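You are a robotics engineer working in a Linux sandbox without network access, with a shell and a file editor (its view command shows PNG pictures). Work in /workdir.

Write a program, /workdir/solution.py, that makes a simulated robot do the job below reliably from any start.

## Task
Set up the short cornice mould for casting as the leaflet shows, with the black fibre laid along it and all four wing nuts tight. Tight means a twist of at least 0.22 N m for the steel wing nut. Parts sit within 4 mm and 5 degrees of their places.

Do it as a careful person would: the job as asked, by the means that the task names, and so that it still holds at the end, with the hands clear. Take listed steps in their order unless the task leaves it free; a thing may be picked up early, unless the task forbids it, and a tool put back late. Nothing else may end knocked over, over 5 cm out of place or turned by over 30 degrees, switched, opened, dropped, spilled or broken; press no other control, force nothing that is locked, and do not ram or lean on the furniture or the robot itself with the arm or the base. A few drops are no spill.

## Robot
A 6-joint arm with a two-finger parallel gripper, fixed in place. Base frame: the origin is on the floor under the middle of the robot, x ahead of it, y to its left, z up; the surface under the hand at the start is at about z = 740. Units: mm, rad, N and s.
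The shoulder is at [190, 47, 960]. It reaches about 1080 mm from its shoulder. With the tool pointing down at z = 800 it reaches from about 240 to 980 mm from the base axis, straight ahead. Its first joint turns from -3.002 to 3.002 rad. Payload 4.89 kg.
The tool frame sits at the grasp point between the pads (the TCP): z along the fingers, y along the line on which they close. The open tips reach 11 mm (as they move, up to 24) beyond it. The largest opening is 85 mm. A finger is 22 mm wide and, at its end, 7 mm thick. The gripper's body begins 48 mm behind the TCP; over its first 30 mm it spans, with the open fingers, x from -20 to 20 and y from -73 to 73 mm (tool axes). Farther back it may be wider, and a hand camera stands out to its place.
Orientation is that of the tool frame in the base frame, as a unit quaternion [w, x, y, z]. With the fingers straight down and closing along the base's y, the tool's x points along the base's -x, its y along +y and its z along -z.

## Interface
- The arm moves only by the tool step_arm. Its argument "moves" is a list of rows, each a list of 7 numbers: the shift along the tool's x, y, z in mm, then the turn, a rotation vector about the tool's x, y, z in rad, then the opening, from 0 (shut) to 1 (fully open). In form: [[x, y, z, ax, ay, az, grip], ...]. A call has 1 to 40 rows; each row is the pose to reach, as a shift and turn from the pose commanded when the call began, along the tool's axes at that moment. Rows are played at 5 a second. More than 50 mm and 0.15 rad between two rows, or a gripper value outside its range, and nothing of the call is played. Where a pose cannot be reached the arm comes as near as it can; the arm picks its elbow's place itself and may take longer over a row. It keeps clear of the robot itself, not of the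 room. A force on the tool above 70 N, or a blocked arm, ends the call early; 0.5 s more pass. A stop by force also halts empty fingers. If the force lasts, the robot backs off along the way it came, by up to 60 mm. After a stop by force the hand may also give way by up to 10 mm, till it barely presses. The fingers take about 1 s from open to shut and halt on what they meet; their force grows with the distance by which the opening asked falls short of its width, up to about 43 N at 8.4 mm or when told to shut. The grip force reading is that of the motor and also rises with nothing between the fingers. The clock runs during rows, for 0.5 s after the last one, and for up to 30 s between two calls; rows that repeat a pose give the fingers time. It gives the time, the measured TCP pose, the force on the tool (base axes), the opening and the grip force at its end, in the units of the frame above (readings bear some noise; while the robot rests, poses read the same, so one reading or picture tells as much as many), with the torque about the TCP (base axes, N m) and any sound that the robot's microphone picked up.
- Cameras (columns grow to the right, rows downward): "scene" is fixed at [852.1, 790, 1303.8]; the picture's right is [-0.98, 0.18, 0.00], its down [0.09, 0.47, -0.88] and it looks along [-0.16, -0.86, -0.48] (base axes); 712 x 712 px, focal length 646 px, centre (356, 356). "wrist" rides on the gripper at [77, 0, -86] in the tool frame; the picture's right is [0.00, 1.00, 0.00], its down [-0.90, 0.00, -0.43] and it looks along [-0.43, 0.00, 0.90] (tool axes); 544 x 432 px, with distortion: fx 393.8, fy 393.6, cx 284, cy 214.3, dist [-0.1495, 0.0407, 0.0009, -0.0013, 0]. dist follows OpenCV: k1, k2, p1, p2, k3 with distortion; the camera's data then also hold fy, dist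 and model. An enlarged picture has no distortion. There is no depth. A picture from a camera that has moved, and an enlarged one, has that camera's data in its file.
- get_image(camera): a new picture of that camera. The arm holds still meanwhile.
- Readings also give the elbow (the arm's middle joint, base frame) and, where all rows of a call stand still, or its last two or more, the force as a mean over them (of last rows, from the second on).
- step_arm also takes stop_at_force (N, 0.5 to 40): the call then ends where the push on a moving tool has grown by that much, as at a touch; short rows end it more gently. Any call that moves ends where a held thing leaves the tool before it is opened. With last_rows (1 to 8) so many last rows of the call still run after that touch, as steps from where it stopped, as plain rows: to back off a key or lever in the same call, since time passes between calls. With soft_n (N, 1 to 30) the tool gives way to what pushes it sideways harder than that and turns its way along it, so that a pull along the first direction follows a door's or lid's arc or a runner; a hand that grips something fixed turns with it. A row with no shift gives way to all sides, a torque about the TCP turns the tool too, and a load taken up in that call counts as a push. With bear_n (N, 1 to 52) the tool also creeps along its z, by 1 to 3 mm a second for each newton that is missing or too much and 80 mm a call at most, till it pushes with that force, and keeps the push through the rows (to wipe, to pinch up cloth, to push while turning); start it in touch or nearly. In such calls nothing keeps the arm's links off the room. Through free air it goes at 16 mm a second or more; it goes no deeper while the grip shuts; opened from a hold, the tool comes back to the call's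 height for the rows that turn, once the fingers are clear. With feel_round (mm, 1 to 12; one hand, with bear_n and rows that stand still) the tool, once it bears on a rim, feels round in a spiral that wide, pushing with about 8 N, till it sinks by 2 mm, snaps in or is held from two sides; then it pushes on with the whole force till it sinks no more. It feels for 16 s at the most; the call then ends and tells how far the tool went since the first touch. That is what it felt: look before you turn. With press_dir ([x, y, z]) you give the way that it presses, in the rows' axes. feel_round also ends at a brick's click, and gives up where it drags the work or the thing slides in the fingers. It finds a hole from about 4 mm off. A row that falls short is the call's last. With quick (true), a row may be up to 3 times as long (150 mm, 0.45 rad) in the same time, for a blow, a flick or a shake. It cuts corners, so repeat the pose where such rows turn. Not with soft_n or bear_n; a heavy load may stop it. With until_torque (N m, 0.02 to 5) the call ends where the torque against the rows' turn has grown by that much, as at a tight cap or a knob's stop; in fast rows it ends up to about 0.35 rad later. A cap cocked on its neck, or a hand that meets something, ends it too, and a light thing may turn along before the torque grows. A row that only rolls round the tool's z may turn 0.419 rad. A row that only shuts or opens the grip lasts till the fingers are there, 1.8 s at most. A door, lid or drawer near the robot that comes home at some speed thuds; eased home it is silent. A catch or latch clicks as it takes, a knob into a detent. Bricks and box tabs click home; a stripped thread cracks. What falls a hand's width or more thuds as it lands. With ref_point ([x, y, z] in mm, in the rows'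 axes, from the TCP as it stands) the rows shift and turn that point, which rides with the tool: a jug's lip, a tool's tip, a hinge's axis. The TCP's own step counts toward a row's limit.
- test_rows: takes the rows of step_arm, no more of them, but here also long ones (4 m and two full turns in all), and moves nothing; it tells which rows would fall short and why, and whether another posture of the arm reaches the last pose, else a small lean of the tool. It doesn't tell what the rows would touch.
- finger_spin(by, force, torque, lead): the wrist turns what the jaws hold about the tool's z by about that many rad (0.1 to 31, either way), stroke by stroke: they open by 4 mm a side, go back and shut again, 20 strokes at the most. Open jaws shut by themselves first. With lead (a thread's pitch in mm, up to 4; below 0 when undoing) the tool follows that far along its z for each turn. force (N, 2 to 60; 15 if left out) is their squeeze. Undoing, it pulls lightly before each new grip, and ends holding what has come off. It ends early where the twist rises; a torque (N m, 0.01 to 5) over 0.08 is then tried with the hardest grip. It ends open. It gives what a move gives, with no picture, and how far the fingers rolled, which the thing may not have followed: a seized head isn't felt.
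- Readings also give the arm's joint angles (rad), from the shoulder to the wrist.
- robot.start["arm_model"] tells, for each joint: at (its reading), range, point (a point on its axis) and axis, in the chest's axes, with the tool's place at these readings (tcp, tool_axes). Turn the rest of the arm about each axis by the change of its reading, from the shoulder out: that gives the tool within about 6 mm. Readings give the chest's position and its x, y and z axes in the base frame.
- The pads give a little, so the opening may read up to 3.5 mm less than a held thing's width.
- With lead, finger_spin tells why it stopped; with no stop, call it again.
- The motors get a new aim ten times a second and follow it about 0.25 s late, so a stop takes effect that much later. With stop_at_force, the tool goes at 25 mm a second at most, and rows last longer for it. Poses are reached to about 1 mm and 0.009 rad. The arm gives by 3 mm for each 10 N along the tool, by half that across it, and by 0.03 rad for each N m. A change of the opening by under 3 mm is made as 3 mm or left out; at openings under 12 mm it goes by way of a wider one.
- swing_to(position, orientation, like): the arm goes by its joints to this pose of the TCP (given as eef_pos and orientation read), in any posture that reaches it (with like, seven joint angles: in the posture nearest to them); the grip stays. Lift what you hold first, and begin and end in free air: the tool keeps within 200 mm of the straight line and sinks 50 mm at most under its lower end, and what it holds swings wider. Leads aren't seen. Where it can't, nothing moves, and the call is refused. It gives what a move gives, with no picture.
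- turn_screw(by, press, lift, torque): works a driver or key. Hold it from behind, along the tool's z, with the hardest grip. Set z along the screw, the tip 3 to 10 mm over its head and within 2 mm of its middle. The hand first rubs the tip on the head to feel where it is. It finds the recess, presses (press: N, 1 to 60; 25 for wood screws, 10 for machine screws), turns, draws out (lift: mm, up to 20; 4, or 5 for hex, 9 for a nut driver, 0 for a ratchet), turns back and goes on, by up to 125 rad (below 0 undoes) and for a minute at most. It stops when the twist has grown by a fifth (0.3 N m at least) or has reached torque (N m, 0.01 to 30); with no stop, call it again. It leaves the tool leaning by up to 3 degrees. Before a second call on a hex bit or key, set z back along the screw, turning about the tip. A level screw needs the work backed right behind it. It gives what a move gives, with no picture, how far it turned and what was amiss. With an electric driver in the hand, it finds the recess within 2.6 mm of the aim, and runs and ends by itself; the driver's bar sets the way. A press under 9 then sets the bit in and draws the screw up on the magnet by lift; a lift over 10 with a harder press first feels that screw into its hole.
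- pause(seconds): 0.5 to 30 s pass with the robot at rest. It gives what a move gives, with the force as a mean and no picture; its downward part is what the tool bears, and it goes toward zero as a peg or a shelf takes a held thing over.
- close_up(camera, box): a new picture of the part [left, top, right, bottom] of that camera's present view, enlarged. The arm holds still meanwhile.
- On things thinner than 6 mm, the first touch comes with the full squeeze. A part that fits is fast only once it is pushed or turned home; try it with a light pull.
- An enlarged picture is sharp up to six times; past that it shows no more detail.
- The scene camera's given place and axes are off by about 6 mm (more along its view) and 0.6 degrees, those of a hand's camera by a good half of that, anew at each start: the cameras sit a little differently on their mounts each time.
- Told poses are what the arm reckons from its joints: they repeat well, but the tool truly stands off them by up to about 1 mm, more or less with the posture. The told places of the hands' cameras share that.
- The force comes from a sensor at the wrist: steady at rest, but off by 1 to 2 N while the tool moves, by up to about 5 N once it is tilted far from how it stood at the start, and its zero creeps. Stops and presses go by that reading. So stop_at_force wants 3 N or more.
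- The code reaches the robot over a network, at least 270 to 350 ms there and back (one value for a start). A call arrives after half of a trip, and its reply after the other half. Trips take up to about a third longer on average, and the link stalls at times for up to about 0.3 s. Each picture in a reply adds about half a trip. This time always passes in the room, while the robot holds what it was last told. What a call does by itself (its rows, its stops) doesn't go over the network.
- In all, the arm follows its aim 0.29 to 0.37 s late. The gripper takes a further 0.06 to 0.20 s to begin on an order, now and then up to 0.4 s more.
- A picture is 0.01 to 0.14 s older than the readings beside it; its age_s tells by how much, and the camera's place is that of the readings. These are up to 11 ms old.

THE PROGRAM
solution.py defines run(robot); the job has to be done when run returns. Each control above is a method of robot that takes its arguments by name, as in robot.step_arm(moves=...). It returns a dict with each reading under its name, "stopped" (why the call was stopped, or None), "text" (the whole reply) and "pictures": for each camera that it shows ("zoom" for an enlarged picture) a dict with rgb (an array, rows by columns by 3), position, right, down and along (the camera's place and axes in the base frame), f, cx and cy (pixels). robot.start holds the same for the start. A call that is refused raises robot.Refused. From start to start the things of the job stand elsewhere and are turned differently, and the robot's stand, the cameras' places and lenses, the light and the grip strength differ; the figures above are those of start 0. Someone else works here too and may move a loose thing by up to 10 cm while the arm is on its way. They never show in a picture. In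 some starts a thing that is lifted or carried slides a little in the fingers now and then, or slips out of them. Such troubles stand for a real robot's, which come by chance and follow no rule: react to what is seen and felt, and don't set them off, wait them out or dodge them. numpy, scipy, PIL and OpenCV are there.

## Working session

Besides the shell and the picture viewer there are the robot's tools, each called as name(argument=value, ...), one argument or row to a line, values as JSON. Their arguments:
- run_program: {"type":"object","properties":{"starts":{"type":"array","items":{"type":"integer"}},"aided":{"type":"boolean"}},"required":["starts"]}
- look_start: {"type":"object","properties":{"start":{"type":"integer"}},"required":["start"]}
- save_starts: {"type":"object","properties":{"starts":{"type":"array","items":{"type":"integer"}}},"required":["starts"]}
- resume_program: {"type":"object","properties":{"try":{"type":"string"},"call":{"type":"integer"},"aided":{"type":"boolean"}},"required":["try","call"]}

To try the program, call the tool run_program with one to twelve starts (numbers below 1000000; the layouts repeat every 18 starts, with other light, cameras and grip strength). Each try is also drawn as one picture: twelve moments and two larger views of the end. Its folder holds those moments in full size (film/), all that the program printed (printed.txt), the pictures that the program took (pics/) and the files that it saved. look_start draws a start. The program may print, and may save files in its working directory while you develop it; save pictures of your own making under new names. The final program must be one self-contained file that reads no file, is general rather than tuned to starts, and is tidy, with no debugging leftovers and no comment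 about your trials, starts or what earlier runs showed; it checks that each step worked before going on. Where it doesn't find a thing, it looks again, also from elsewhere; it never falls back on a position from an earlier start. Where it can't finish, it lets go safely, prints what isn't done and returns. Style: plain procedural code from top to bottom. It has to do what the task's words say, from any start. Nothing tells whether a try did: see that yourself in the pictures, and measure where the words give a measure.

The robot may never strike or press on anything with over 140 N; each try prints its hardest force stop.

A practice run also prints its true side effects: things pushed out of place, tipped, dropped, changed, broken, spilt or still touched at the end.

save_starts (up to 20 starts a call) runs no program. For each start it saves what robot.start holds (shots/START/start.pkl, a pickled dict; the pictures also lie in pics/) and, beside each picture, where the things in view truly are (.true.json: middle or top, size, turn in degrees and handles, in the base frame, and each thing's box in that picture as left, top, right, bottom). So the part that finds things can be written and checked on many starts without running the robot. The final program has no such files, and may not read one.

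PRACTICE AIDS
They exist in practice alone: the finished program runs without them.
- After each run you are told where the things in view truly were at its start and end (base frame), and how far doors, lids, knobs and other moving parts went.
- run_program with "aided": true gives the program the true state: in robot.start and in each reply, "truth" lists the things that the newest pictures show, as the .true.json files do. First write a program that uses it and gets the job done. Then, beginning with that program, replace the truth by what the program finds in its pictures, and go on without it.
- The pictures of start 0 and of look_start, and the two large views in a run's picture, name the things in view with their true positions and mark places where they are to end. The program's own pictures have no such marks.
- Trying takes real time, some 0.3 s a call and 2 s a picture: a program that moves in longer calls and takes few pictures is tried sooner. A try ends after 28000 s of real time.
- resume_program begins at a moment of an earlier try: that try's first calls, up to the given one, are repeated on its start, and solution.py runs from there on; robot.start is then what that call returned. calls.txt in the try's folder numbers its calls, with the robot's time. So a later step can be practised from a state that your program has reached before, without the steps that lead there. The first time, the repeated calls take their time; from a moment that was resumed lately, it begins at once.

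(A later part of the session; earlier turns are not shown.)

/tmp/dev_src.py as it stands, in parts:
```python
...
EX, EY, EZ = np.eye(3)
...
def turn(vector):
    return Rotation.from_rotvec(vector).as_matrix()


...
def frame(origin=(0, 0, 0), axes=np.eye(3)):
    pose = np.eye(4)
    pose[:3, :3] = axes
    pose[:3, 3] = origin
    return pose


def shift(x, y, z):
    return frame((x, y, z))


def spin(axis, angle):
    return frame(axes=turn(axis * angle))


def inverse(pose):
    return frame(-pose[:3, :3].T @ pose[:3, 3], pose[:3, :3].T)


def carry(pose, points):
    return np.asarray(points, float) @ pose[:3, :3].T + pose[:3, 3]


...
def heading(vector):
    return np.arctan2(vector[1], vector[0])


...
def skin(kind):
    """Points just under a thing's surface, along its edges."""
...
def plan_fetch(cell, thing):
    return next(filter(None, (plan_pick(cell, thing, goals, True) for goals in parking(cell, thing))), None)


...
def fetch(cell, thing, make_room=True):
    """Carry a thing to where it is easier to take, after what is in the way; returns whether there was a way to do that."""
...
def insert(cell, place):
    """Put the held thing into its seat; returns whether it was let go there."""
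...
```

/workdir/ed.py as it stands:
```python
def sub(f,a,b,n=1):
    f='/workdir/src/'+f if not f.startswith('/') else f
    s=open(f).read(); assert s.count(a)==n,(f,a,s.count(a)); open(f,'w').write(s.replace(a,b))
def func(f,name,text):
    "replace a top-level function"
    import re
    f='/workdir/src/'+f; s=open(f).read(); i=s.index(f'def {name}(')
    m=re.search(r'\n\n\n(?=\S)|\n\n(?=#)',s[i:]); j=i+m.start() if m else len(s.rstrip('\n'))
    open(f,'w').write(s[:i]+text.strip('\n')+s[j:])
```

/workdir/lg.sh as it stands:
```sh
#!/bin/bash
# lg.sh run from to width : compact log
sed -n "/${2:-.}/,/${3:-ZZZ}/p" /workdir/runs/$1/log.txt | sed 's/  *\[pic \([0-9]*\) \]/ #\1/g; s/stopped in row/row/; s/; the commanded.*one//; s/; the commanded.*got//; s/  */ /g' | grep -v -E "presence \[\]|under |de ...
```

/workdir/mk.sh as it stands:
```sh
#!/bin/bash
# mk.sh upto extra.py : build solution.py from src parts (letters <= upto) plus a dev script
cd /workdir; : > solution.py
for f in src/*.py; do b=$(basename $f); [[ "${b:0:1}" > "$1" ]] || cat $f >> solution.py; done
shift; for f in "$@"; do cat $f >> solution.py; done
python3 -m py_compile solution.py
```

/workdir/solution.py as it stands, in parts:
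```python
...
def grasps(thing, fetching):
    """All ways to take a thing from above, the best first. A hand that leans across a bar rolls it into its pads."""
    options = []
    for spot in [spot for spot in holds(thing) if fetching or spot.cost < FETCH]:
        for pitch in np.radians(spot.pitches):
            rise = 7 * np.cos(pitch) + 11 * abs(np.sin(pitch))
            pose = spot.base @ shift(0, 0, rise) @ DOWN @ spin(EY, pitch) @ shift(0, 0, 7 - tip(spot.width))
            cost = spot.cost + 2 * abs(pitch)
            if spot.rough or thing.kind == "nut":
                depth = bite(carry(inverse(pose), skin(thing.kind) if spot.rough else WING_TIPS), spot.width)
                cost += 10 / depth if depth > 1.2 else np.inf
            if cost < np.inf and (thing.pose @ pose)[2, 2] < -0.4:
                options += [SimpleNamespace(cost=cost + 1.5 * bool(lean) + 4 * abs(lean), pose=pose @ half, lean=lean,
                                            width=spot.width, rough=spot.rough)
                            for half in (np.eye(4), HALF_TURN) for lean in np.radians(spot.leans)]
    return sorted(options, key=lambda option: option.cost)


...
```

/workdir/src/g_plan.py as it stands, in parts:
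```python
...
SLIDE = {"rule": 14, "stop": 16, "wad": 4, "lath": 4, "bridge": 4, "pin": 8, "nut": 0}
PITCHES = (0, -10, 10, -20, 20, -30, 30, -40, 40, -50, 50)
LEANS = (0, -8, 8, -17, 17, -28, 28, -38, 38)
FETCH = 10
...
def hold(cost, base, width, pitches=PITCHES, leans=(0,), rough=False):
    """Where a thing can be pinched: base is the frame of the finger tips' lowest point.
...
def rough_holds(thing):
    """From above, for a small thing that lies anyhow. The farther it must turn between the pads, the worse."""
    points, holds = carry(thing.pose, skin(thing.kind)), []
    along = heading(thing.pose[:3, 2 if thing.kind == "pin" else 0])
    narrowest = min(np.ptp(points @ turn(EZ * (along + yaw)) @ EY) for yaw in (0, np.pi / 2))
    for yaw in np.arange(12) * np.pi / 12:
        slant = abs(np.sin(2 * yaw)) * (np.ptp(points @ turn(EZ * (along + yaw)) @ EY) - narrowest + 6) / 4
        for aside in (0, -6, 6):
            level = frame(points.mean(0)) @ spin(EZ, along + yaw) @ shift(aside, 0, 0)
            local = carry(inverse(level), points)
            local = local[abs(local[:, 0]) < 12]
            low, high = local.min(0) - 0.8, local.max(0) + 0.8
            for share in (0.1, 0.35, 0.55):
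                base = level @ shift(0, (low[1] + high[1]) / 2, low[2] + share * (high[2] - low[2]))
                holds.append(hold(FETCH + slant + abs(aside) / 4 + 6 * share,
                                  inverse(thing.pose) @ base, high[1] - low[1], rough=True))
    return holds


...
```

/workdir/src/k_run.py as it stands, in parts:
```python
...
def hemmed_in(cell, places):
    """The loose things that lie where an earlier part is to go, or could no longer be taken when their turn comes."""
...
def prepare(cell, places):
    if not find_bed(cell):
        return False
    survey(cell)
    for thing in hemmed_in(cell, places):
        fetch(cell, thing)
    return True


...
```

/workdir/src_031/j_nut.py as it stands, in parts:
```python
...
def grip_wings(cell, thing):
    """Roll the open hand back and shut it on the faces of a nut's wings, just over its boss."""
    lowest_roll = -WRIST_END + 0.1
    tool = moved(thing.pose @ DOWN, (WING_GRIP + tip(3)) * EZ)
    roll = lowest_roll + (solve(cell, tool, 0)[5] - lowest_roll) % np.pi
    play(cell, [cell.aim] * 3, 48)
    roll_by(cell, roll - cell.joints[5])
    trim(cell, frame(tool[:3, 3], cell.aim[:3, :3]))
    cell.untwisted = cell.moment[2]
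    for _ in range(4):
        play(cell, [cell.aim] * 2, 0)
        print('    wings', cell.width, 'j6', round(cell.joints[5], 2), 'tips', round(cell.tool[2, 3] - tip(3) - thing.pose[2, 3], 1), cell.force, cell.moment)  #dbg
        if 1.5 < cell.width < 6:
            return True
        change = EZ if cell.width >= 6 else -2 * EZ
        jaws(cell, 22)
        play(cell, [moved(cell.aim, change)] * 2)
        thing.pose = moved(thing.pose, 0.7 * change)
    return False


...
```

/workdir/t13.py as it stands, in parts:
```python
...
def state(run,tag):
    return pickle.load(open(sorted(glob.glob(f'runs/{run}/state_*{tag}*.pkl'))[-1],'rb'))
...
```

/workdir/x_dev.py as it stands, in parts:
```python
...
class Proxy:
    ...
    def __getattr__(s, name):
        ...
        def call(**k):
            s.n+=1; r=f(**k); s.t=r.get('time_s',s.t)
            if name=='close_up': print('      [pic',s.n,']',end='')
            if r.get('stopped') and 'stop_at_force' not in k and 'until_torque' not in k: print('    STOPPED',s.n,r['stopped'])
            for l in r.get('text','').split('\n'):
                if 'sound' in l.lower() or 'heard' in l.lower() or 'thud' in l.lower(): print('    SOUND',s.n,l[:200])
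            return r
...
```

View /tmp/v.png

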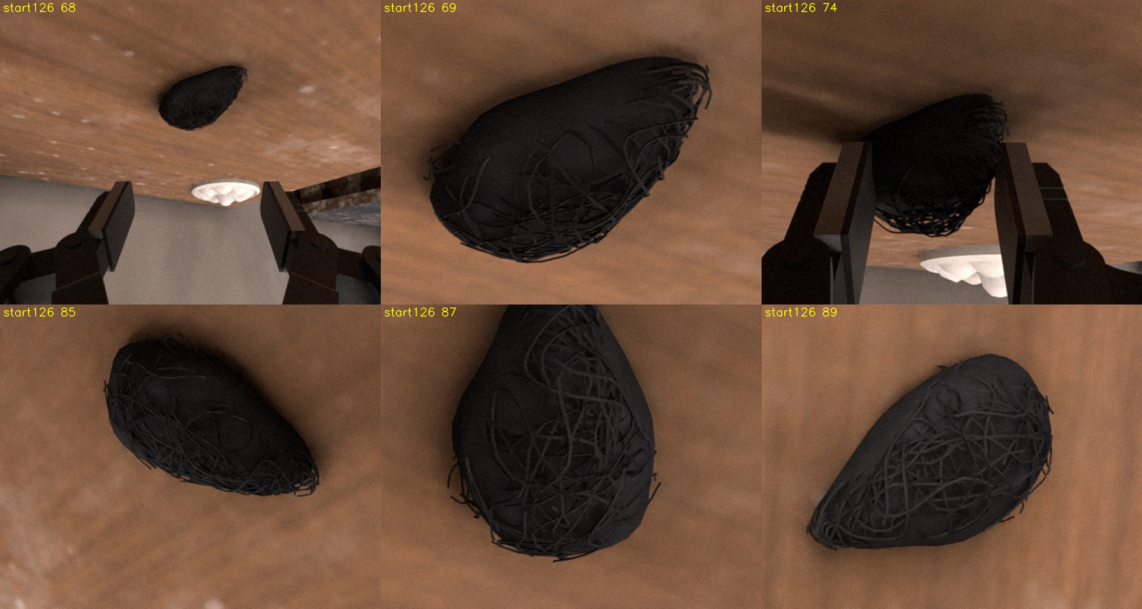

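```bash
cd /workdir && python3 - <<'E'
from ed import *
sub('g_plan.py','''            if spot.rough or thing.kind == "nut":
''','''            if thing.kind == "nut" or thing.kind == "pin" and spot.rough:
''')
sub('g_plan.py','PITCHES = (0, -10, 10, -20, 20, -30, 30, -40, 40, -50, 50)','PITCHES = (0, -10, 10, -20, 20, -30, 30, -40, 40, -45, 45, -50, 50)')
sub('g_plan.py','''        for aside in (0, -6, 6):''','''        for aside in (0, -6, 6) + (-12, 12) * (thing.kind == "wad"):''')
sub('k_run.py','''    for thing in hemmed_in(cell, places):
        fetch(cell, thing)
    return True''','''    for _ in range(4):
        if not any([fetch(cell, thing) for thing in hemmed_in(cell, places)]):
            break
    return True''')
E
cat > /tmp/p.py <<'E'
import sys; sys.path.insert(0,'/workdir')
from t13 import *
cell,places,n=state('040_start126','far_side_rule')
w=max([t for t in cell.things if t.kind=='wad'],key=lambda t:t.pose[0,3]); w.tried=[]
now=w.pose
for name,pose in (('after',now),('orig',frame(carry(cell.bed.pose,(-383,150,-18)))@spin(EZ,np.radians(122)))):
  for dy in (0,-15,15,40,90,180):
    w.pose=pose@spin(EZ,np.radians(dy))
    t=time.time(); p=plan_fetch(cell,w); print(name,dy,p and (round(p.cost,1),round(p.grasp.width),round(p.opening),p.grasp.pose[:3,3],p.grasp.pose[:3,2]),round(time.time()-t))
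w.pose=now; t=time.time(); print([x.kind for x in hemmed_in(cell,places)],time.time()-t)
E
python3 /tmp/p.py
```

```text
after 0 (np.float64(18.8), 40, 60, array([16.94,  5.71, 31.29]), array([-0.62, -0.17, -0.77])) 1
after -15 (np.float64(19.2), 38, 58, array([15.4 ,  9.82, 26.72]), array([-0.56, -0.32, -0.77])) 1
after 15 (np.float64(18.0), 40, 60, array([17.88,  1.09, 31.3 ]), array([-0.64, -0.  , -0.77])) 1
after 40 (np.float64(19.6), 43, 63, array([12.01, -5.12, 34.2 ]), array([-0.68,  0.18, -0.71])) 1
after 90 (np.float64(22.2), 68, 85, array([  5.38, -17.26,  27.03]), array([-0.17,  0.62, -0.77])) 1
after 180 (np.float64(16.2), 42, 62, array([-19.89,  -3.32,  26.36]), array([ 0.62,  0.17, -0.77])) 1
orig 0 (np.float64(21.2), 47, 67, array([ 6.82, 10.08, 25.76]), array([-0.45, -0.45, -0.77])) 1
orig -15 (np.float64(15.8), 71, 85, array([-0.52, 11.15, 21.57]), array([-0.  , -0.64, -0.77])) 1
orig 15 (np.float64(17.7), 44, 64, array([ 8.49,  8.86, 26.18]), array([-0.56, -0.32, -0.77])) 1
orig 40 (np.float64(14.4), 42, 62, array([ 5.  ,  3.35, 26.36]), array([-0.62, -0.17, -0.77])) 1
orig 90 (np.float64(16.1), 43, 63, array([11.06, -4.87, 26.21]), array([-0.62,  0.17, -0.77])) 1
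orig 180 (np.float64(17.4), 68, 85, array([ -0.38, -19.74,  21.9 ]), array([ 0.  ,  0.71, -0.71])) 1
['wad'] 1.158818006515503
```

```bash
cd /workdir && python3 - <<'E'
from ed import *
func('g_plan.py','rough_holds','''
def rough_holds(thing):
    """From above, for a small thing that lies anyhow. The farther it must turn between the pads, the worse.

    A wad is squeezed out of the pads unless they meet it where it is widest.
    """
    points, holds, soft = carry(thing.pose, skin(thing.kind)), [], thing.kind == "wad"
    along = heading(thing.pose[:3, 2 if thing.kind == "pin" else 0])
    narrowest = min(np.ptp(points @ turn(EZ * (along + yaw)) @ EY) for yaw in (0, np.pi / 2))
    for yaw in np.arange(12) * np.pi / 12:
        slant = abs(np.sin(2 * yaw)) * (np.ptp(points @ turn(EZ * (along + yaw)) @ EY) - narrowest + 6) / 4
        for aside in (0, -6, 6) + (-12, 12) * soft:
            level = frame(points.mean(0)) @ spin(EZ, along + yaw) @ shift(aside, 0, 0)
            local = carry(inverse(level), points)
            brims = abs(local[[local[:, 1].argmin(), local[:, 1].argmax()], 0])
            cost = FETCH + slant + abs(aside) / 4 + soft * np.maximum(0, brims - 9).sum() / 2
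            local = local[abs(local[:, 0]) < 12]
            low, high = local.min(0) - 0.8, local.max(0) + 0.8
            for share in (0.1, 0.35, 0.55):
                base = level @ shift(0, (low[1] + high[1]) / 2, low[2] + share * (high[2] - low[2]))
                holds.append(hold(cost + 6 * share, inverse(thing.pose) @ base, high[1] - low[1], rough=True))
    return holds
''')
E
python3 /tmp/p.py | sed 's/np.float64//; s/array//g; s/  */ /g'
```

```text
after 0 ((22.1), 40, 60, ([12.11, 4.41, 34.49]), ([-0.68, -0.18, -0.71])) 1
after -15 ((26.8), 40, 60, ([17.9 , 5.97, 34.49]), ([-0.68, -0.18, -0.71])) 1
after 15 ((21.3), 40, 60, ([12.89, 1.09, 34.49]), ([-0.71, -0. , -0.71])) 1
after 40 ((25.7), 43, 63, ([12.01, -5.12, 34.2 ]), ([-0.68, 0.18, -0.71])) 1
after 90 ((24.2), 68, 85, ([ 5.38, -17.26, 27.03]), ([-0.17, 0.62, -0.77])) 1
after 180 ((16.2), 42, 62, ([-19.89, -3.32, 26.36]), ([ 0.62, 0.17, -0.77])) 1
orig 0 ((21.4), 69, 85, ([ 1.11, 10.42, 26.64]), ([-0.17, -0.62, -0.77])) 1
orig -15 ((15.8), 71, 85, ([-0.52, 11.15, 21.57]), ([-0. , -0.64, -0.77])) 1
orig 15 ((26.2), 57, 77, ([-1.93, 8.36, 28.61]), ([-0.35, -0.61, -0.71])) 1
orig 40 ((14.4), 42, 62, ([ 5. , 3.35, 26.36]), ([-0.62, -0.17, -0.77])) 1
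orig 90 ((19.4), 45, 65, ([ 0.09, -2.65, 30.23]), ([-0.68, 0.18, -0.71])) 1
orig 180 ((21.2), 60, 80, ([-10.16, -13.31, 23.79]), ([ 0.17, 0.62, -0.77])) 1
['wad'] 1.3484585285186768
```

```bash
cd /workdir && python3 - <<'E'
import glob,re,numpy as np
for f in sorted(glob.glob('runs/03[1345]_*/log.txt')+glob.glob('runs/040_*/log.txt')):
    out=[]; at=None
    for l in open(f):
        m=re.search(r'pick (\w+) cost \S+ at \[([^\]]*)\]',l)
        if m: at=np.array([float(x) for x in m[2].split()])
        m=re.search(r'LOST (\w+) (\S+) \[([^\]]*)\]',l)
        if m:
            p=np.array([float(x) for x in m[3].split()]); out.append(f"{m[1]} d{np.linalg.norm((p-at)[:2]):.0f} h{p[2]+18:.0f}"+('M' if abs(p[0])<200 and abs(p[1])<100 else ''))
    if out: print(f.split('/')[1][1:].replace('_start',' '),', '.join(out),end=' | ')
E
```

```text
31 60 wad d212 h131 | 31 67 nut d2 h92 | 31 69 nut d102 h151 | 33 73 nut d1 h94, nut d1 h91, lath d1 h85 | 33 75 nut d108 h72M, pin d1 h85, pin d1 h85 | 33 79 pin d149 h102, pin d147 h103, pin d1 h85 | 33 81 rule d1 h86, nut d28 h170, wad d2 h85, bridge d451 h35, bridge d2 h86, bridge d2 h172 | 33 85 rule d1 h86 | 33 86 nut d105 h155, wad d519 h109M | 35 103 nut d135 h96M | 35 108 wad d222 h234 | 35 91 nut d375 h88, nut d33 h119 | 35 98 wad d1 h84 | 35 99 nut d42 h119, lath d1 h86 | 40 121 lath d2 h85 | 40 126 wad d1 h85 | 40 127 nut d1 h176, bridge d1 h86 | 
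```

```bash
cd /workdir && python3 - <<'E'
from ed import *
sub('/workdir/x_dev.py',"            s.n+=1; r=f(**k)","            if s.n>2300: raise Until\n            s.n+=1; r=f(**k)")
E
echo '{"drop":{"rule":0.15,"nut":0.2,"stop":0.2,"wad":0.2,"lath":0.2,"bridge":0.25,"pin":0.15},"seed":2,"rows":[0,25]}' > cfg.json; ./mk.sh z x_dev.py
```

```text
(no output)
```

run_program(
  starts=[144,145,146,147,148,149,132,133,134,135,136,137],
)

```text
start 144: the program ran to its end; ended at 1489 s after 731 calls; force stops 0; side effects: none; picture: runs/041_start144/film.png
truly, at the start (base frame, mm): green side rule middle [578.0, -10.0, 767.0], turned 46.0 degrees; red end stop middle [740.0, 8.0, 764.0], turned -44.0 degrees; pine lath middle [534.0, -322.0, 750.0], turned -48.0 degrees; blue bridge middle [937.0, -19.0, 755.0], turned -145.0 degrees; green side rule middle [612.0, -62.0, 767.0], turned -136.0 degrees; red end stop middle [773.0, 132.0, 764.0], turned 50.0 degrees; pine lath middle [474.0, -331.0, 750.0], turned -42.0 degrees; blue bridge middle [987.0, 34.0, 755.0], turned -132.0 degrees; fibre wad middle [862.0, 157.0, 749.0], turned 118.0 degrees; fibre wad middle [972.0, 219.0, 749.0], turned 163.0 degrees; fibre wad middle [1112.0, -5.0, 749.0], turned 122.0 degrees; brass pin middle [549.0, -464.0, 763.0], turned 54.0 degrees; brass pin middle [681.0, -515.0, 763.0], turned -123.0 degrees; brass pin middle [422.0, -153.0, 763.0], turned -71.0 degrees; brass pin middle [746.0, -354.0, 763.0], turned 59.0 degrees; steel wing nut middle [359.0, -333.0, 748.0], turned 60.0 degrees
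truly, at the end (base frame, mm): green side rule middle [788.0, -223.0, 785.0], turned -135.0 degrees; red end stop middle [625.0, -282.0, 782.0], turned 45.0 degrees; pine lath middle [534.0, -322.0, 750.0], turned -48.0 degrees; blue bridge middle [937.0, -19.0, 755.0], turned -145.0 degrees; green side rule middle [683.0, -118.0, 785.0], turned 45.0 degrees; red end stop middle [846.0, -58.0, 782.0], turned 45.0 degrees; pine lath middle [474.0, -331.0, 750.0], turned -42.0 degrees; blue bridge middle [987.0, 34.0, 755.0], turned -132.0 degrees; fibre wad middle [806.0, -100.0, 799.0], turned -136.0 degrees; fibre wad middle [736.0, -169.0, 799.0], turned -134.0 degrees; fibre wad middle [1150.0, 3.0, 749.0], turned 146.0 degrees; brass pin middle [549.0, -464.0, 763.0], turned 54.0 degrees; brass pin middle [681.0, -515.0, 763.0], turned -123.0 degrees; brass pin middle [422.0, -153.0, 763.0], turned -71.0 degrees; brass pin middle [746.0, -354.0, 763.0], turned 59.0 degrees; steel wing nut middle [864.0, -146.0, 809.0], turned 169.0 degrees
LOST nut 0.0 [-108.3   75.3   53.2]
LOST stop 0.0 [-156.5   -0.4   19.1]
FAILED right fibre wad
FAILED right fibre wad
FAILED right fibre wad
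Not done: right fibre wad, far lath, near lath, left bridge, right bridge, far left pin, near left pin, far right pin, n

start 145: the program ran to its end; ended at 566 s after 255 calls; force stops 0; side effects: none; picture: runs/041_start145/film.png
truly, at the start (base frame, mm): green side rule middle [284.0, 514.0, 767.0], turned 131.0 degrees; red end stop middle [142.0, 709.0, 764.0], turned -39.0 degrees; pine lath middle [654.0, 405.0, 750.0], turned 35.0 degrees; blue bridge middle [360.0, 863.0, 755.0], turned -45.0 degrees; green side rule middle [329.0, 598.0, 767.0], turned -44.0 degrees; red end stop middle [465.0, 823.0, 764.0], turned -120.0 degrees; pine lath middle [628.0, 466.0, 750.0], turned -134.0 degrees; blue bridge middle [308.0, 859.0, 755.0], turned -44.0 degrees; fibre wad middle [78.0, 896.0, 749.0], turned 43.0 degrees; fibre wad middle [276.0, 926.0, 749.0], turned 153.0 degrees; fibre wad middle [167.0, 842.0, 749.0], turned 163.0 degrees; brass pin middle [909.0, 590.0, 763.0], turned -111.0 degrees; brass pin middle [689.0, 167.0, 763.0], turned 45.0 degrees; brass pin middle [662.0, 214.0, 763.0], turned 64.0 degrees; brass pin middle [750.0, 408.0, 763.0], turned 172.0 degrees; steel wing nut middle [674.0, 297.0, 748.0], turned -134.0 degrees
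truly, at the end (base frame, mm): green side rule middle [540.0, 683.0, 785.0], turned -45.0 degrees; red end stop middle [142.0, 709.0, 764.0], turned -39.0 degrees; pine lath middle [653.0, 406.0, 750.0], turned 36.0 degrees; blue bridge middle [360.0, 863.0, 755.0], turned -45.0 degrees; green side rule middle [435.0, 577.0, 785.0], turned 135.0 degrees; red end stop middle [465.0, 823.0, 764.0], turned -120.0 degrees; pine lath middle [628.0, 466.0, 750.0], turned -134.0 degrees; blue bridge middle [308.0, 859.0, 755.0], turned -44.0 degrees; fibre wad middle [78.0, 896.0, 749.0], turned 43.0 degrees; fibre wad middle [29.0, 792.0, 749.0], turned 149.0 degrees; fibre wad middle [167.0, 842.0, 749.0], turned 163.0 degrees; brass pin middle [909.0, 590.0, 763.0], turned -111.0 degrees; brass pin middle [689.0, 167.0, 763.0], turned 45.0 degrees; brass pin middle [662.0, 214.0, 763.0], turned 64.0 degrees; brass pin middle [724.0, 399.0, 746.0], turned 64.0 degrees; steel wing nut middle [674.0, 297.0, 748.0], turned -134.0 degrees
  return _methods._mean(a, axis=axis, dtype=dtype,
  ret = ret.dtype.type(ret / rcount)
LOST nut 0.0 [318.3  60.5  72.5]
IndexError: invalid index to scalar variable.

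start 146: the program ran to its end; ended at 2520 s after 1259 calls; force stops 0; side effects: none; picture: runs/041_start146/film.png
truly, at the start (base frame, mm): green side rule middle [570.0, -85.0, 767.0], turned 49.0 degrees; red end stop middle [854.0, 186.0, 764.0], turned -44.0 degrees; pine lath middle [522.0, -382.0, 750.0], turned -42.0 degrees; blue bridge middle [925.0, -244.0, 755.0], turned 149.0 degrees; green side rule middle [632.0, -138.0, 767.0], turned -133.0 degrees; red end stop middle [814.0, 35.0, 764.0], turned 6.0 degrees; pine lath middle [479.0, -413.0, 750.0], turned -48.0 degrees; blue bridge middle [1079.0, -60.0, 755.0], turned 120.0 degrees; fibre wad middle [890.0, 125.0, 749.0], turned 18.0 degrees; fibre wad middle [1025.0, 91.0, 749.0], turned -157.0 degrees; fibre wad middle [973.0, 4.0, 749.0], turned -8.0 degrees; brass pin middle [299.0, -340.0, 763.0], turned -143.0 degrees; brass pin middle [696.0, -574.0, 763.0], turned 178.0 degrees; brass pin middle [455.0, -447.0, 763.0], turned 19.0 degrees; brass pin middle [474.0, -612.0, 763.0], turned -85.0 degrees; steel wing nut middle [396.0, -428.0, 748.0], turned 169.0 degrees
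truly, at the end (base frame, mm): green side rule middle [789.0, -293.0, 785.0], turned -135.0 degrees; red end stop middle [625.0, -351.0, 782.0], turned -135.0 degrees; pine lath middle [706.0, -212.0, 804.0], turned 45.0 degrees; blue bridge middle [700.0, -275.0, 815.0], turned -135.0 degrees; green side rule middle [683.0, -187.0, 785.0], turned 45.0 degrees; red end stop middle [848.0, -130.0, 782.0], turned 45.0 degrees; pine lath middle [764.0, -271.0, 804.0], turned 45.0 degrees; blue bridge middle [772.0, -206.0, 815.0], turned 45.0 degrees; fibre wad middle [806.0, -170.0, 799.0], turned -135.0 degrees; fibre wad middle [666.0, -309.0, 799.0], turned -134.0 degrees; fibre wad middle [735.0, -240.0, 799.0], turned -136.0 degrees; brass pin middle [787.0, -220.0, 820.0], turned 86.0 degrees; brass pin middle [758.0, -192.0, 820.0], turned 16.0 degrees; brass pin middle [686.0, -261.0, 820.0], turned 128.0 degrees; brass pin middle [715.0, -289.0, 820.0], turned 48.0 degrees; steel wing nut middle [606.0, -264.0, 809.0], turned 140.0 degrees
ut 0.0 [ -54.  -135.9   78.7]
LOST nut 0.0 [255.7 -49.9  98.4]
LOST nut 0.0 [ 19.  -73.6 106.2]
LOST stop 0.0 [-174.4  -18.8   74.2]
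LOST stop 0.0 [ 16.6   4.9 117.6]
LOST lath 0.0 [251.  -50.9  66.6]
The mould is set up.

start 147: the program ran to its end; ended at 1922 s after 997 calls; force stops 0; side effects: none; picture: runs/041_start147/film.png
truly, at the start (base frame, mm): green side rule middle [511.0, 241.0, 767.0], turned 90.0 degrees; red end stop middle [574.0, 463.0, 764.0], turned -101.0 degrees; pine lath middle [685.0, -45.0, 750.0], turned 0.0 degrees; blue bridge middle [824.0, 455.0, 755.0], turned -81.0 degrees; green side rule middle [569.0, 213.0, 767.0], turned -90.0 degrees; red end stop middle [561.0, 536.0, 764.0], turned 73.0 degrees; pine lath middle [779.0, -98.0, 750.0], turned 5.0 degrees; blue bridge middle [763.0, 502.0, 755.0], turned -90.0 degrees; fibre wad middle [605.0, 685.0, 749.0], turned -141.0 degrees; fibre wad middle [811.0, 606.0, 749.0], turned 53.0 degrees; fibre wad middle [711.0, 617.0, 749.0], turned 62.0 degrees; brass pin middle [556.0, -128.0, 763.0], turned 0.0 degrees; brass pin middle [708.0, -234.0, 763.0], turned 179.0 degrees; brass pin middle [900.0, 186.0, 763.0], turned 81.0 degrees; brass pin middle [668.0, -314.0, 763.0], turned -130.0 degrees; steel wing nut middle [620.0, -201.0, 748.0], turned -121.0 degrees
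truly, at the end (base frame, mm): green side rule middle [666.0, 199.0, 785.0], turned 90.0 degrees; red end stop middle [743.0, 357.0, 782.0], turned -90.0 degrees; pine lath middle [701.0, 199.0, 804.0], turned -91.0 degrees; blue bridge middle [739.0, 149.0, 815.0], turned -90.0 degrees; green side rule middle [815.0, 199.0, 785.0], turned -90.0 degrees; red end stop middle [740.0, 42.0, 782.0], turned 90.0 degrees; pine lath middle [782.0, 201.0, 804.0], turned -90.0 degrees; blue bridge middle [740.0, 250.0, 815.0], turned 90.0 degrees; fibre wad middle [741.0, 300.0, 799.0], turned -91.0 degrees; fibre wad middle [740.0, 99.0, 799.0], turned -91.0 degrees; fibre wad middle [740.0, 200.0, 799.0], turned -89.0 degrees; brass pin middle [719.0, 249.0, 820.0], turned 6.0 degrees; brass pin middle [759.0, 149.0, 820.0], turned -92.0 degrees; brass pin middle [759.0, 250.0, 820.0], turned 82.0 degrees; brass pin middle [719.0, 149.0, 820.0], turned -132.0 degrees; steel wing nut middle [665.0, 308.0, 809.0], turned -157.0 degrees
LOST nut 0.0 [ 255.1 -116.7   96.3]
LOST nut 0.0 [-143.6  -74.3   66.8]
LOST stop 0.0 [-156.7   -0.    18.2]
LOST wad 27.5 [-451.5 -107.8  107.6]
The mould is set up.

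start 148: the program ran to its end; ended at 2089 s after 923 calls; force stops 0; side effects: none; picture: runs/041_start148/film.png
truly, at the start (base frame, mm): green side rule middle [531.0, -63.0, 767.0], turned 46.0 degrees; red end stop middle [768.0, 52.0, 764.0], turned -179.0 degrees; pine lath middle [453.0, -375.0, 750.0], turned -45.0 degrees; blue bridge middle [868.0, -75.0, 755.0], turned -131.0 degrees; green side rule middle [552.0, -167.0, 767.0], turned -135.0 degrees; red end stop middle [825.0, -97.0, 764.0], turned -141.0 degrees; pine lath middle [396.0, -397.0, 750.0], turned -45.0 degrees; blue bridge middle [919.0, -29.0, 755.0], turned -136.0 degrees; fibre wad middle [934.0, 97.0, 749.0], turned -78.0 degrees; fibre wad middle [733.0, 161.0, 749.0], turned 74.0 degrees; fibre wad middle [1068.0, -37.0, 749.0], turned 91.0 degrees; brass pin middle [414.0, -475.0, 763.0], turned -154.0 degrees; brass pin middle [615.0, -624.0, 763.0], turned 73.0 degrees; brass pin middle [562.0, -668.0, 763.0], turned -156.0 degrees; brass pin middle [256.0, -453.0, 763.0], turned -9.0 degrees; steel wing nut middle [683.0, -483.0, 748.0], turned 73.0 degrees
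truly, at the end (base frame, mm): green side rule middle [717.0, -292.0, 785.0], turned -135.0 degrees; red end stop middle [775.0, -129.0, 782.0], turned 45.0 degrees; pine lath middle [452.0, -375.0, 750.0], turned -45.0 degrees; blue bridge middle [868.0, -75.0, 755.0], turned -131.0 degrees; green side rule middle [612.0, -188.0, 785.0], turned 45.0 degrees; red end stop middle [624.0, -329.0, 791.0], turned -45.0 degrees; pine lath middle [392.0, -401.0, 750.0], turned -48.0 degrees; blue bridge middle [888.0, 47.0, 755.0], turned -11.0 degrees; fibre wad middle [234.0, -602.0, 749.0], turned 120.0 degrees; fibre wad middle [733.0, 161.0, 749.0], turned 74.0 degrees; fibre wad middle [1051.0, 50.0, 759.0], turned -26.0 degrees; brass pin middle [414.0, -475.0, 763.0], turned -154.0 degrees; brass pin middle [615.0, -624.0, 763.0], turned 73.0 degrees; brass pin middle [562.0, -668.0, 763.0], turned -156.0 degrees; brass pin middle [256.0, -453.0, 763.0], turned -9.0 degrees; steel wing nut middle [536.0, -264.0, 809.0], turned -44.0 degrees
 bridge 0.0 [-355.9  -60.4   59.7]
LOST nut 0.0 [235.4 189.6 118. ]
LOST nut 0.0 [168.9  21.6 103.7]
LOST stop 0.0 [ 70.1  28.5 111.7]
FAILED right end stop
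FAILED right end stop
FAILED right end stop
Not done: right end stop, left fibre wad, middle fibre wad, right fibre wad, far lath, near lath, left bridge, right bri

start 149: the program ran to its end; ended at 549 s after 218 calls; force stops 0; side effects: none; picture: runs/041_start149/film.png
truly, at the start (base frame, mm): green side rule middle [400.0, 480.0, 767.0], turned 136.0 degrees; red end stop middle [536.0, 867.0, 764.0], turned -120.0 degrees; pine lath middle [699.0, 418.0, 750.0], turned 49.0 degrees; blue bridge middle [398.0, 823.0, 755.0], turned -45.0 degrees; green side rule middle [471.0, 492.0, 767.0], turned -48.0 degrees; red end stop middle [293.0, 716.0, 764.0], turned -173.0 degrees; pine lath middle [728.0, 382.0, 750.0], turned 45.0 degrees; blue bridge middle [398.0, 903.0, 755.0], turned -42.0 degrees; fibre wad middle [177.0, 780.0, 749.0], turned -2.0 degrees; fibre wad middle [105.0, 892.0, 749.0], turned -118.0 degrees; fibre wad middle [288.0, 922.0, 749.0], turned 2.0 degrees; brass pin middle [544.0, 333.0, 763.0], turned -38.0 degrees; brass pin middle [755.0, 298.0, 763.0], turned 170.0 degrees; brass pin middle [787.0, 259.0, 763.0], turned 35.0 degrees; brass pin middle [720.0, 625.0, 763.0], turned -171.0 degrees; steel wing nut middle [755.0, 243.0, 748.0], turned -42.0 degrees
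truly, at the end (base frame, mm): green side rule middle [400.0, 480.0, 767.0], turned 136.0 degrees; red end stop middle [536.0, 867.0, 764.0], turned -120.0 degrees; pine lath middle [699.0, 418.0, 750.0], turned 49.0 degrees; blue bridge middle [398.0, 823.0, 755.0], turned -45.0 degrees; green side rule middle [471.0, 492.0, 767.0], turned -48.0 degrees; red end stop middle [293.0, 716.0, 764.0], turned -173.0 degrees; pine lath middle [728.0, 382.0, 750.0], turned 45.0 degrees; blue bridge middle [398.0, 903.0, 755.0], turned -42.0 degrees; fibre wad middle [177.0, 780.0, 749.0], turned -2.0 degrees; fibre wad middle [105.0, 892.0, 749.0], turned -118.0 degrees; fibre wad middle [288.0, 922.0, 749.0], turned 2.0 degrees; brass pin middle [544.0, 333.0, 763.0], turned -38.0 degrees; brass pin middle [755.0, 298.0, 763.0], turned 170.0 degrees; brass pin middle [787.0, 259.0, 763.0], turned 35.0 degrees; brass pin middle [720.0, 625.0, 763.0], turned -171.0 degrees; steel wing nut middle [755.0, 243.0, 748.0], turned -42.0 degrees
  return _methods._mean(a, axis=axis, dtype=dtype,
  ret = ret.dtype.type(ret / rcount)
LOST nut 0.0 [494.4  63.3  73.7]
LOST nut 0.0 [375.7 145.1  71.9]
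IndexError: invalid index to scalar variable.

start 132: the program ran to its end; ended at 1703 s after 918 calls; force stops 0; side effects: none; picture: runs/041_start132/film.png
truly, at the start (base frame, mm): green side rule middle [517.0, 120.0, 767.0], turned 89.0 degrees; red end stop middle [604.0, 406.0, 764.0], turned -101.0 degrees; pine lath middle [685.0, -95.0, 750.0], turned 0.0 degrees; blue bridge middle [891.0, 417.0, 755.0], turned -174.0 degrees; green side rule middle [583.0, 158.0, 767.0], turned -95.0 degrees; red end stop middle [627.0, 527.0, 764.0], turned -85.0 degrees; pine lath middle [781.0, -172.0, 750.0], turned -180.0 degrees; blue bridge middle [763.0, 452.0, 755.0], turned -90.0 degrees; fibre wad middle [533.0, 620.0, 749.0], turned -161.0 degrees; fibre wad middle [745.0, 640.0, 749.0], turned 28.0 degrees; fibre wad middle [815.0, 529.0, 749.0], turned 13.0 degrees; brass pin middle [590.0, -271.0, 763.0], turned -131.0 degrees; brass pin middle [552.0, -269.0, 763.0], turned 63.0 degrees; brass pin middle [872.0, 106.0, 763.0], turned -152.0 degrees; brass pin middle [900.0, -3.0, 763.0], turned 154.0 degrees; steel wing nut middle [893.0, -237.0, 748.0], turned -97.0 degrees
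truly, at the end (base frame, mm): green side rule middle [665.0, 150.0, 785.0], turned 90.0 degrees; red end stop middle [740.0, -7.0, 782.0], turned 90.0 degrees; pine lath middle [780.0, 151.0, 804.0], turned 90.0 degrees; blue bridge middle [740.0, 100.0, 815.0], turned 90.0 degrees; green side rule middle [814.0, 150.0, 785.0], turned -90.0 degrees; red end stop middle [740.0, 308.0, 782.0], turned 90.0 degrees; pine lath middle [698.0, 150.0, 804.0], turned -90.0 degrees; blue bridge middle [740.0, 200.0, 815.0], turned -90.0 degrees; fibre wad middle [740.0, 250.0, 799.0], turned -90.0 degrees; fibre wad middle [739.0, 49.0, 799.0], turned -90.0 degrees; fibre wad middle [741.0, 150.0, 799.0], turned -90.0 degrees; brass pin middle [720.0, 100.0, 820.0], turned -125.0 degrees; brass pin middle [760.0, 100.0, 820.0], turned 65.0 degrees; brass pin middle [759.0, 200.0, 820.0], turned -152.0 degrees; brass pin middle [720.0, 201.0, 820.0], turned 154.0 degrees; steel wing nut middle [666.0, 258.0, 809.0], turned -51.0 degrees
LOST wad 27.2 [-350.9 -109.6   66.4]
The mould is set up.

start 133: the program ran to its end; ended at 1248 s after 564 calls; force stops 0; side effects: none; picture: runs/041_start133/film.png
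truly, at the start (base frame, mm): green side rule middle [589.0, -93.0, 767.0], turned 44.0 degrees; red end stop middle [799.0, 14.0, 764.0], turned -132.0 degrees; pine lath middle [505.0, -367.0, 750.0], turned -49.0 degrees; blue bridge middle [998.0, -154.0, 755.0], turned -139.0 degrees; green side rule middle [621.0, -147.0, 767.0], turned -135.0 degrees; red end stop middle [863.0, 98.0, 764.0], turned 117.0 degrees; pine lath middle [488.0, -410.0, 750.0], turned -45.0 degrees; blue bridge middle [1089.0, -86.0, 755.0], turned 15.0 degrees; fibre wad middle [829.0, 192.0, 749.0], turned 145.0 degrees; fibre wad middle [1030.0, 136.0, 749.0], turned -12.0 degrees; fibre wad middle [983.0, -17.0, 749.0], turned -131.0 degrees; brass pin middle [300.0, -467.0, 763.0], turned 66.0 degrees; brass pin middle [706.0, -549.0, 763.0], turned -176.0 degrees; brass pin middle [575.0, -598.0, 763.0], turned 4.0 degrees; brass pin middle [407.0, -434.0, 763.0], turned 51.0 degrees; steel wing nut middle [318.0, -412.0, 748.0], turned -45.0 degrees
truly, at the end (base frame, mm): green side rule middle [683.0, -188.0, 785.0], turned 45.0 degrees; red end stop middle [799.0, 14.0, 764.0], turned -132.0 degrees; pine lath middle [390.0, -631.0, 750.0], turned 150.0 degrees; blue bridge middle [998.0, -154.0, 755.0], turned -139.0 degrees; green side rule middle [789.0, -293.0, 785.0], turned -135.0 degrees; red end stop middle [863.0, 98.0, 764.0], turned 117.0 degrees; pine lath middle [488.0, -410.0, 750.0], turned -45.0 degrees; blue bridge middle [1089.0, -86.0, 755.0], turned 15.0 degrees; fibre wad middle [829.0, 192.0, 749.0], turned 145.0 degrees; fibre wad middle [1030.0, 136.0, 749.0], turned -12.0 degrees; fibre wad middle [983.0, -17.0, 749.0], turned -131.0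 degrees; brass pin middle [300.0, -467.0, 763.0], turned 66.0 degrees; brass pin middle [706.0, -549.0, 763.0], turned -176.0 degrees; brass pin middle [575.0, -598.0, 763.0], turned 4.0 degrees; brass pin middle [407.0, -434.0, 763.0], turned 51.0 degrees; steel wing nut middle [712.0, -369.0, 809.0], turned -41.0 degrees
  return _methods._mean(a, axis=axis, dtype=dtype,
  ret = ret.dtype.type(ret / rcount)
1.  -176.6  159.8]
LOST rule 0.0 [ -0.4 -75.   15.9]
LOST nut 0.0 [173.5 -30.4  90.1]
LOST nut 0.0 [218.3 -32.1  80.3]
LOST nut 0.0 [ 525.8 -204.5   73.7]
IndexError: invalid index to scalar variable.

start 134: the program ran to its end; ended at 2864 s after 1419 calls; force stops 0; side effects: none; picture: runs/041_start134/film.png
truly, at the start (base frame, mm): green side rule middle [502.0, -153.0, 767.0], turned 46.0 degrees; red end stop middle [726.0, 21.0, 764.0], turned 124.0 degrees; pine lath middle [430.0, -437.0, 750.0], turned -42.0 degrees; blue bridge middle [801.0, -88.0, 755.0], turned -143.0 degrees; green side rule middle [592.0, -195.0, 767.0], turned -136.0 degrees; red end stop middle [804.0, 192.0, 764.0], turned -46.0 degrees; pine lath middle [417.0, -481.0, 750.0], turned -45.0 degrees; blue bridge middle [861.0, 60.0, 755.0], turned -40.0 degrees; fibre wad middle [856.0, 158.0, 749.0], turned -154.0 degrees; fibre wad middle [1045.0, -167.0, 749.0], turned -108.0 degrees; fibre wad middle [1077.0, -42.0, 749.0], turned -53.0 degrees; brass pin middle [426.0, -552.0, 763.0], turned 9.0 degrees; brass pin middle [505.0, -738.0, 770.0], turned -81.0 degrees; brass pin middle [696.0, -518.0, 763.0], turned 171.0 degrees; brass pin middle [352.0, -564.0, 763.0], turned 62.0 degrees; steel wing nut middle [319.0, -613.0, 748.0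], turned 3.0 degrees
truly, at the end (base frame, mm): green side rule middle [718.0, -364.0, 785.0], turned -135.0 degrees; red end stop middle [554.0, -422.0, 782.0], turned 45.0 degrees; pine lath middle [636.0, -284.0, 804.0], turned -135.0 degrees; blue bridge middle [629.0, -347.0, 815.0], turned -135.0 degrees; green side rule middle [612.0, -257.0, 785.0], turned 45.0 degrees; red end stop middle [778.0, -201.0, 782.0], turned 45.0 degrees; pine lath middle [694.0, -341.0, 804.0], turned 45.0 degrees; blue bridge middle [700.0, -275.0, 815.0], turned -135.0 degrees; fibre wad middle [594.0, -381.0, 799.0], turned -135.0 degrees; fibre wad middle [736.0, -240.0, 799.0], turned -136.0 degrees; fibre wad middle [664.0, -312.0, 799.0], turned -136.0 degrees; brass pin middle [685.0, -261.0, 820.0], turned 23.0 degrees; brass pin middle [615.0, -333.0, 820.0], turned 2.0 degrees; brass pin middle [643.0, -360.0, 820.0], turned -136.0 degrees; brass pin middle [714.0, -289.0, 820.0], turned 105.0 degrees; steel wing nut middle [794.0, -287.0, 809.0], turned 156.0 degrees
T nut 0.0 [-10.3 -73.9 107.2]
LOST nut 0.0 [ 10.8 -73.6 107.5]
LOST wad 25.5 [ 560.3 -129.5   68. ]
LOST wad 27.2 [276.8  90.2 107.9]
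LOST wad 26.9 [276.   81.3  61.5]
LOST pin 0.0 [258.5 149.2 118.3]
The mould is set up.

start 135: the program ran to its end; ended at 3090 s after 1470 calls; force stops 0; side effects: none; picture: runs/041_start135/film.png
truly, at the start (base frame, mm): green side rule middle [287.0, 458.0, 767.0], turned 137.0 degrees; red end stop middle [303.0, 863.0, 764.0], turned -33.0 degrees; pine lath middle [586.0, 369.0, 750.0], turned 46.0 degrees; blue bridge middle [292.0, 787.0, 755.0], turned -45.0 degrees; green side rule middle [327.0, 520.0, 767.0], turned -45.0 degrees; red end stop middle [128.0, 683.0, 764.0], turned 11.0 degrees; pine lath middle [629.0, 328.0, 750.0], turned 43.0 degrees; blue bridge middle [291.0, 739.0, 755.0], turned -46.0 degrees; fibre wad middle [-1.0, 789.0, 749.0], turned 27.0 degrees; fibre wad middle [149.0, 910.0, 749.0], turned -61.0 degrees; fibre wad middle [279.0, 985.0, 749.0], turned -106.0 degrees; brass pin middle [733.0, 374.0, 770.0], turned -127.0 degrees; brass pin middle [842.0, 526.0, 763.0], turned -80.0 degrees; brass pin middle [754.0, 605.0, 763.0], turned -175.0 degrees; brass pin middle [864.0, 477.0, 763.0], turned 80.0 degrees; steel wing nut middle [772.0, 234.0, 748.0], turned -32.0 degrees
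truly, at the end (base frame, mm): green side rule middle [506.0, 646.0, 785.0], turned -45.0 degrees; red end stop middle [565.0, 484.0, 782.0], turned 135.0 degrees; pine lath middle [482.0, 624.0, 804.0], turned 135.0 degrees; blue bridge middle [417.0, 629.0, 815.0], turned 134.0 degrees; green side rule middle [399.0, 542.0, 785.0], turned 135.0 degrees; red end stop middle [343.0, 706.0, 782.0], turned 134.0 degrees; pine lath middle [424.0, 567.0, 804.0], turned -45.0 degrees; blue bridge middle [489.0, 559.0, 815.0], turned -46.0 degrees; fibre wad middle [382.0, 665.0, 799.0], turned -45.0 degrees; fibre wad middle [453.0, 595.0, 799.0], turned -44.0 degrees; fibre wad middle [524.0, 523.0, 799.0], turned -45.0 degrees; brass pin middle [403.0, 615.0, 820.0], turned -26.0 degrees; brass pin middle [431.0, 642.0, 820.0], turned 104.0 degrees; brass pin middle [504.0, 572.0, 820.0], turned 61.0 degrees; brass pin middle [609.0, 667.0, 747.0], turned 44.0 degrees; steel wing nut middle [582.0, 570.0, 809.0], turned -73.0 degrees
T bridge 0.0 [ 480.7 -129.5   67.9]
LOST pin 0.0 [  5.5  76.6 110.9]
LOST pin 0.0 [117.4 154.2 158.7]
LOST pin 0.0 [131.3 173.6 170.9]
FAILED near right pin
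FAILED near right pin
FAILED near right pin
Not done: near right pin

start 136: the program ran to its end; ended at 4353 s after 2070 calls; force stops 0; side effects: none; picture: runs/041_start136/film.png
truly, at the start (base frame, mm): green side rule middle [321.0, 418.0, 767.0], turned 134.0 degrees; red end stop middle [37.0, 835.0, 764.0], turned 130.0 degrees; pine lath middle [634.0, 358.0, 750.0], turned 43.0 degrees; blue bridge middle [335.0, 755.0, 755.0], turned -51.0 degrees; green side rule middle [402.0, 439.0, 767.0], turned -48.0 degrees; red end stop middle [199.0, 635.0, 764.0], turned -28.0 degrees; pine lath middle [636.0, 302.0, 750.0], turned 44.0 degrees; blue bridge middle [299.0, 813.0, 755.0], turned -46.0 degrees; fibre wad middle [92.0, 728.0, 749.0], turned 135.0 degrees; fibre wad middle [165.0, 785.0, 749.0], turned 123.0 degrees; fibre wad middle [214.0, 898.0, 749.0], turned -35.0 degrees; brass pin middle [723.0, 324.0, 763.0], turned 50.0 degrees; brass pin middle [937.0, 380.0, 763.0], turned 21.0 degrees; brass pin middle [655.0, 433.0, 757.0], turned -144.0 degrees; brass pin middle [850.0, 422.0, 763.0], turned 157.0 degrees; steel wing nut middle [668.0, 77.0, 748.0], turned 125.0 degrees
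truly, at the end (base frame, mm): green side rule middle [435.0, 506.0, 785.0], turned 135.0 degrees; red end stop middle [378.0, 670.0, 782.0], turned 135.0 degrees; pine lath middle [461.0, 529.0, 804.0], turned 136.0 degrees; blue bridge middle [524.0, 523.0, 815.0], turned 135.0 degrees; green side rule middle [541.0, 612.0, 785.0], turned -45.0 degrees; red end stop middle [601.0, 449.0, 782.0], turned -45.0 degrees; pine lath middle [518.0, 588.0, 804.0], turned -45.0 degrees; blue bridge middle [453.0, 594.0, 815.0], turned -45.0 degrees; fibre wad middle [560.0, 488.0, 799.0], turned -46.0 degrees; fibre wad middle [418.0, 629.0, 799.0], turned -45.0 degrees; fibre wad middle [488.0, 559.0, 799.0], turned -46.0 degrees; brass pin middle [439.0, 579.0, 820.0], turned 92.0 degrees; brass pin middle [538.0, 537.0, 820.0], turned -20.0 degrees; brass pin middle [510.0, 508.0, 820.0], turned -89.0 degrees; brass pin middle [467.0, 608.0, 820.0], turned -164.0 degrees; steel wing nut middle [359.0, 582.0, 809.0], turned -121.0 degrees
00.9 -169.4   86.9]
LOST stop 0.0 [-355.4  -39.8   73.2]
LOST wad 26.8 [-393.5  -75.1   67.7]
LOST stop 0.0 [-87.2 -48.9 106.8]
LOST lath 0.0 [ 40.4  34.8 106.3]
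LOST bridge 0.0 [-206.    35.8  109. ]
The mould is set up.

start 137: the program ran to its end; ended at 2484 s after 1228 calls; force stops 0; side effects: none; picture: runs/041_start137/film.png
truly, at the start (base frame, mm): green side rule middle [335.0, 453.0, 767.0], turned 136.0 degrees; red end stop middle [189.0, 657.0, 764.0], turned -80.0 degrees; pine lath middle [670.0, 407.0, 750.0], turned 44.0 degrees; blue bridge middle [409.0, 833.0, 755.0], turned 122.0 degrees; green side rule middle [408.0, 461.0, 767.0], turned -46.0 degrees; red end stop middle [173.0, 882.0, 764.0], turned -153.0 degrees; pine lath middle [681.0, 351.0, 750.0], turned 43.0 degrees; blue bridge middle [363.0, 877.0, 755.0], turned -41.0 degrees; fibre wad middle [134.0, 752.0, 749.0], turned 160.0 degrees; fibre wad middle [25.0, 823.0, 749.0], turned 150.0 degrees; fibre wad middle [285.0, 966.0, 749.0], turned 165.0 degrees; brass pin middle [728.0, 549.0, 763.0], turned -172.0 degrees; brass pin middle [722.0, 603.0, 763.0], turned 55.0 degrees; brass pin middle [634.0, 226.0, 763.0], turned 60.0 degrees; brass pin middle [707.0, 320.0, 763.0], turned -112.0 degrees; steel wing nut middle [696.0, 244.0, 748.0], turned -94.0 degrees
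truly, at the end (base frame, mm): green side rule middle [576.0, 647.0, 785.0], turned -45.0 degrees; red end stop middle [413.0, 706.0, 782.0], turned -44.0 degrees; pine lath middle [553.0, 623.0, 804.0], turned 134.0 degrees; blue bridge middle [487.0, 629.0, 815.0], turned 135.0 degrees; green side rule middle [471.0, 541.0, 785.0], turned 135.0 degrees; red end stop middle [634.0, 482.0, 782.0], turned -45.0 degrees; pine lath middle [494.0, 564.0, 804.0], turned 135.0 degrees; blue bridge middle [559.0, 559.0, 815.0], turned -45.0 degrees; fibre wad middle [523.0, 594.0, 799.0], turned -46.0 degrees; fibre wad middle [594.0, 522.0, 799.0], turned -44.0 degrees; fibre wad middle [452.0, 665.0, 799.0], turned -44.0 degrees; brass pin middle [545.0, 545.0, 820.0], turned 59.0 degrees; brass pin middle [572.0, 573.0, 820.0], turned 100.0 degrees; brass pin middle [501.0, 643.0, 820.0], turned 103.0 degrees; brass pin middle [473.0, 615.0, 820.0], turned -66.0 degrees; steel wing nut middle [652.0, 570.0, 809.0], turned -146.0 degrees
2 -75.3  75. ]
LOST nut 0.0 [ 368.  -200.8  113.7]
LOST nut 0.0 [481.8 126.3  27.2]
[pic 1008 ]    LOST bridge 0.0 [-49.6  -0.2  61.7]
LOST pin 0.0 [164.6 105.  108. ]
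LOST pin 0.0 [167.4 109.   68.2]
The mould is set up.
```

```bash
cd /workdir; tail -14 runs/041_start145/log.txt | cut -c1-170; ./lg.sh 041_start144 "leaflet" "== far_side" 140 | grep -v -E "found|grooves|suspect|recognise" | head -30
```

```text
  File "solution.py", line 1881, in holding
    look_again(cell, thing)
    ~~~~~~~~~~^^^^^^^^^^^^^
  File "solution.py", line 1682, in look_again
    for pose, share in sightings(cell, thing):
                       ~~~~~~~~~^^^^^^^^^^^^^
  File "solution.py", line 1674, in sightings
    yield recognise(cell, thing, guess, stack + close, views)
          ~~~~~~~~~^^^^^^^^^^^^^^^^^^^^^^^^^^^^^^^^^^^^^^^^^^
  File "solution.py", line 1009, in recognise
    share = agreement(fields, wire(kind), pose[None])[0]
            ~~~~~~~~~~~~~~~~~~~~~~~~~~~~~~~~~~~~~~~~~^^^
IndexError: invalid index to scalar variable.

 #28 #30 #32 #34 #36 #38 #40 #42 #44 #46leaflet [ 15.3 197.2 -18. ] 0.8125
 fetch wad True
 pick wad cost 17.6 at [-382.2 150.4 -17.9] open 85.0 lean 0.0 G [-0.5 17.7 21.3] [ 0. -0.7 -0.7]
 #49 refit wad 0.93 [-0.3 -1.1 0.3] [ 0. 0.1 28.9]
 down True [0.3 0.5 0.7] [-0.2 -0.6 0.5]
 shut 27.6 1.5 [-0.6 -0.9 4.1]
 retire None
 look again wad
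 seen 0.83 [-402.9 146.8 -17.2] up [-0.02, -0.0, 1.0] yaw -109
 fetch wad True
 pick wad cost 23.6 at [-403. 146.6 -17.1] open 85.0 lean 0.0 G [ 4. 16.3 22.4] [-0.2 -0.6 -0.8]
 #73 refit wad 0.95 [ 0.1 -0.2 0.4] [-0.1 0.1 6.5]
 down True [0.8 0. 0.5] [-0.2 -0.9 -0.1]
 shut 27.2 0.2 [-0.8 -0.7 2.5]
 retire None
 look again wad
 seen 0.87 [-415.4 172.3 -17.7] up [-0.04, 0.02, 1.0] yaw -80
 fetch wad False
== far_side_rule call 92 t=200 cpu=47
```

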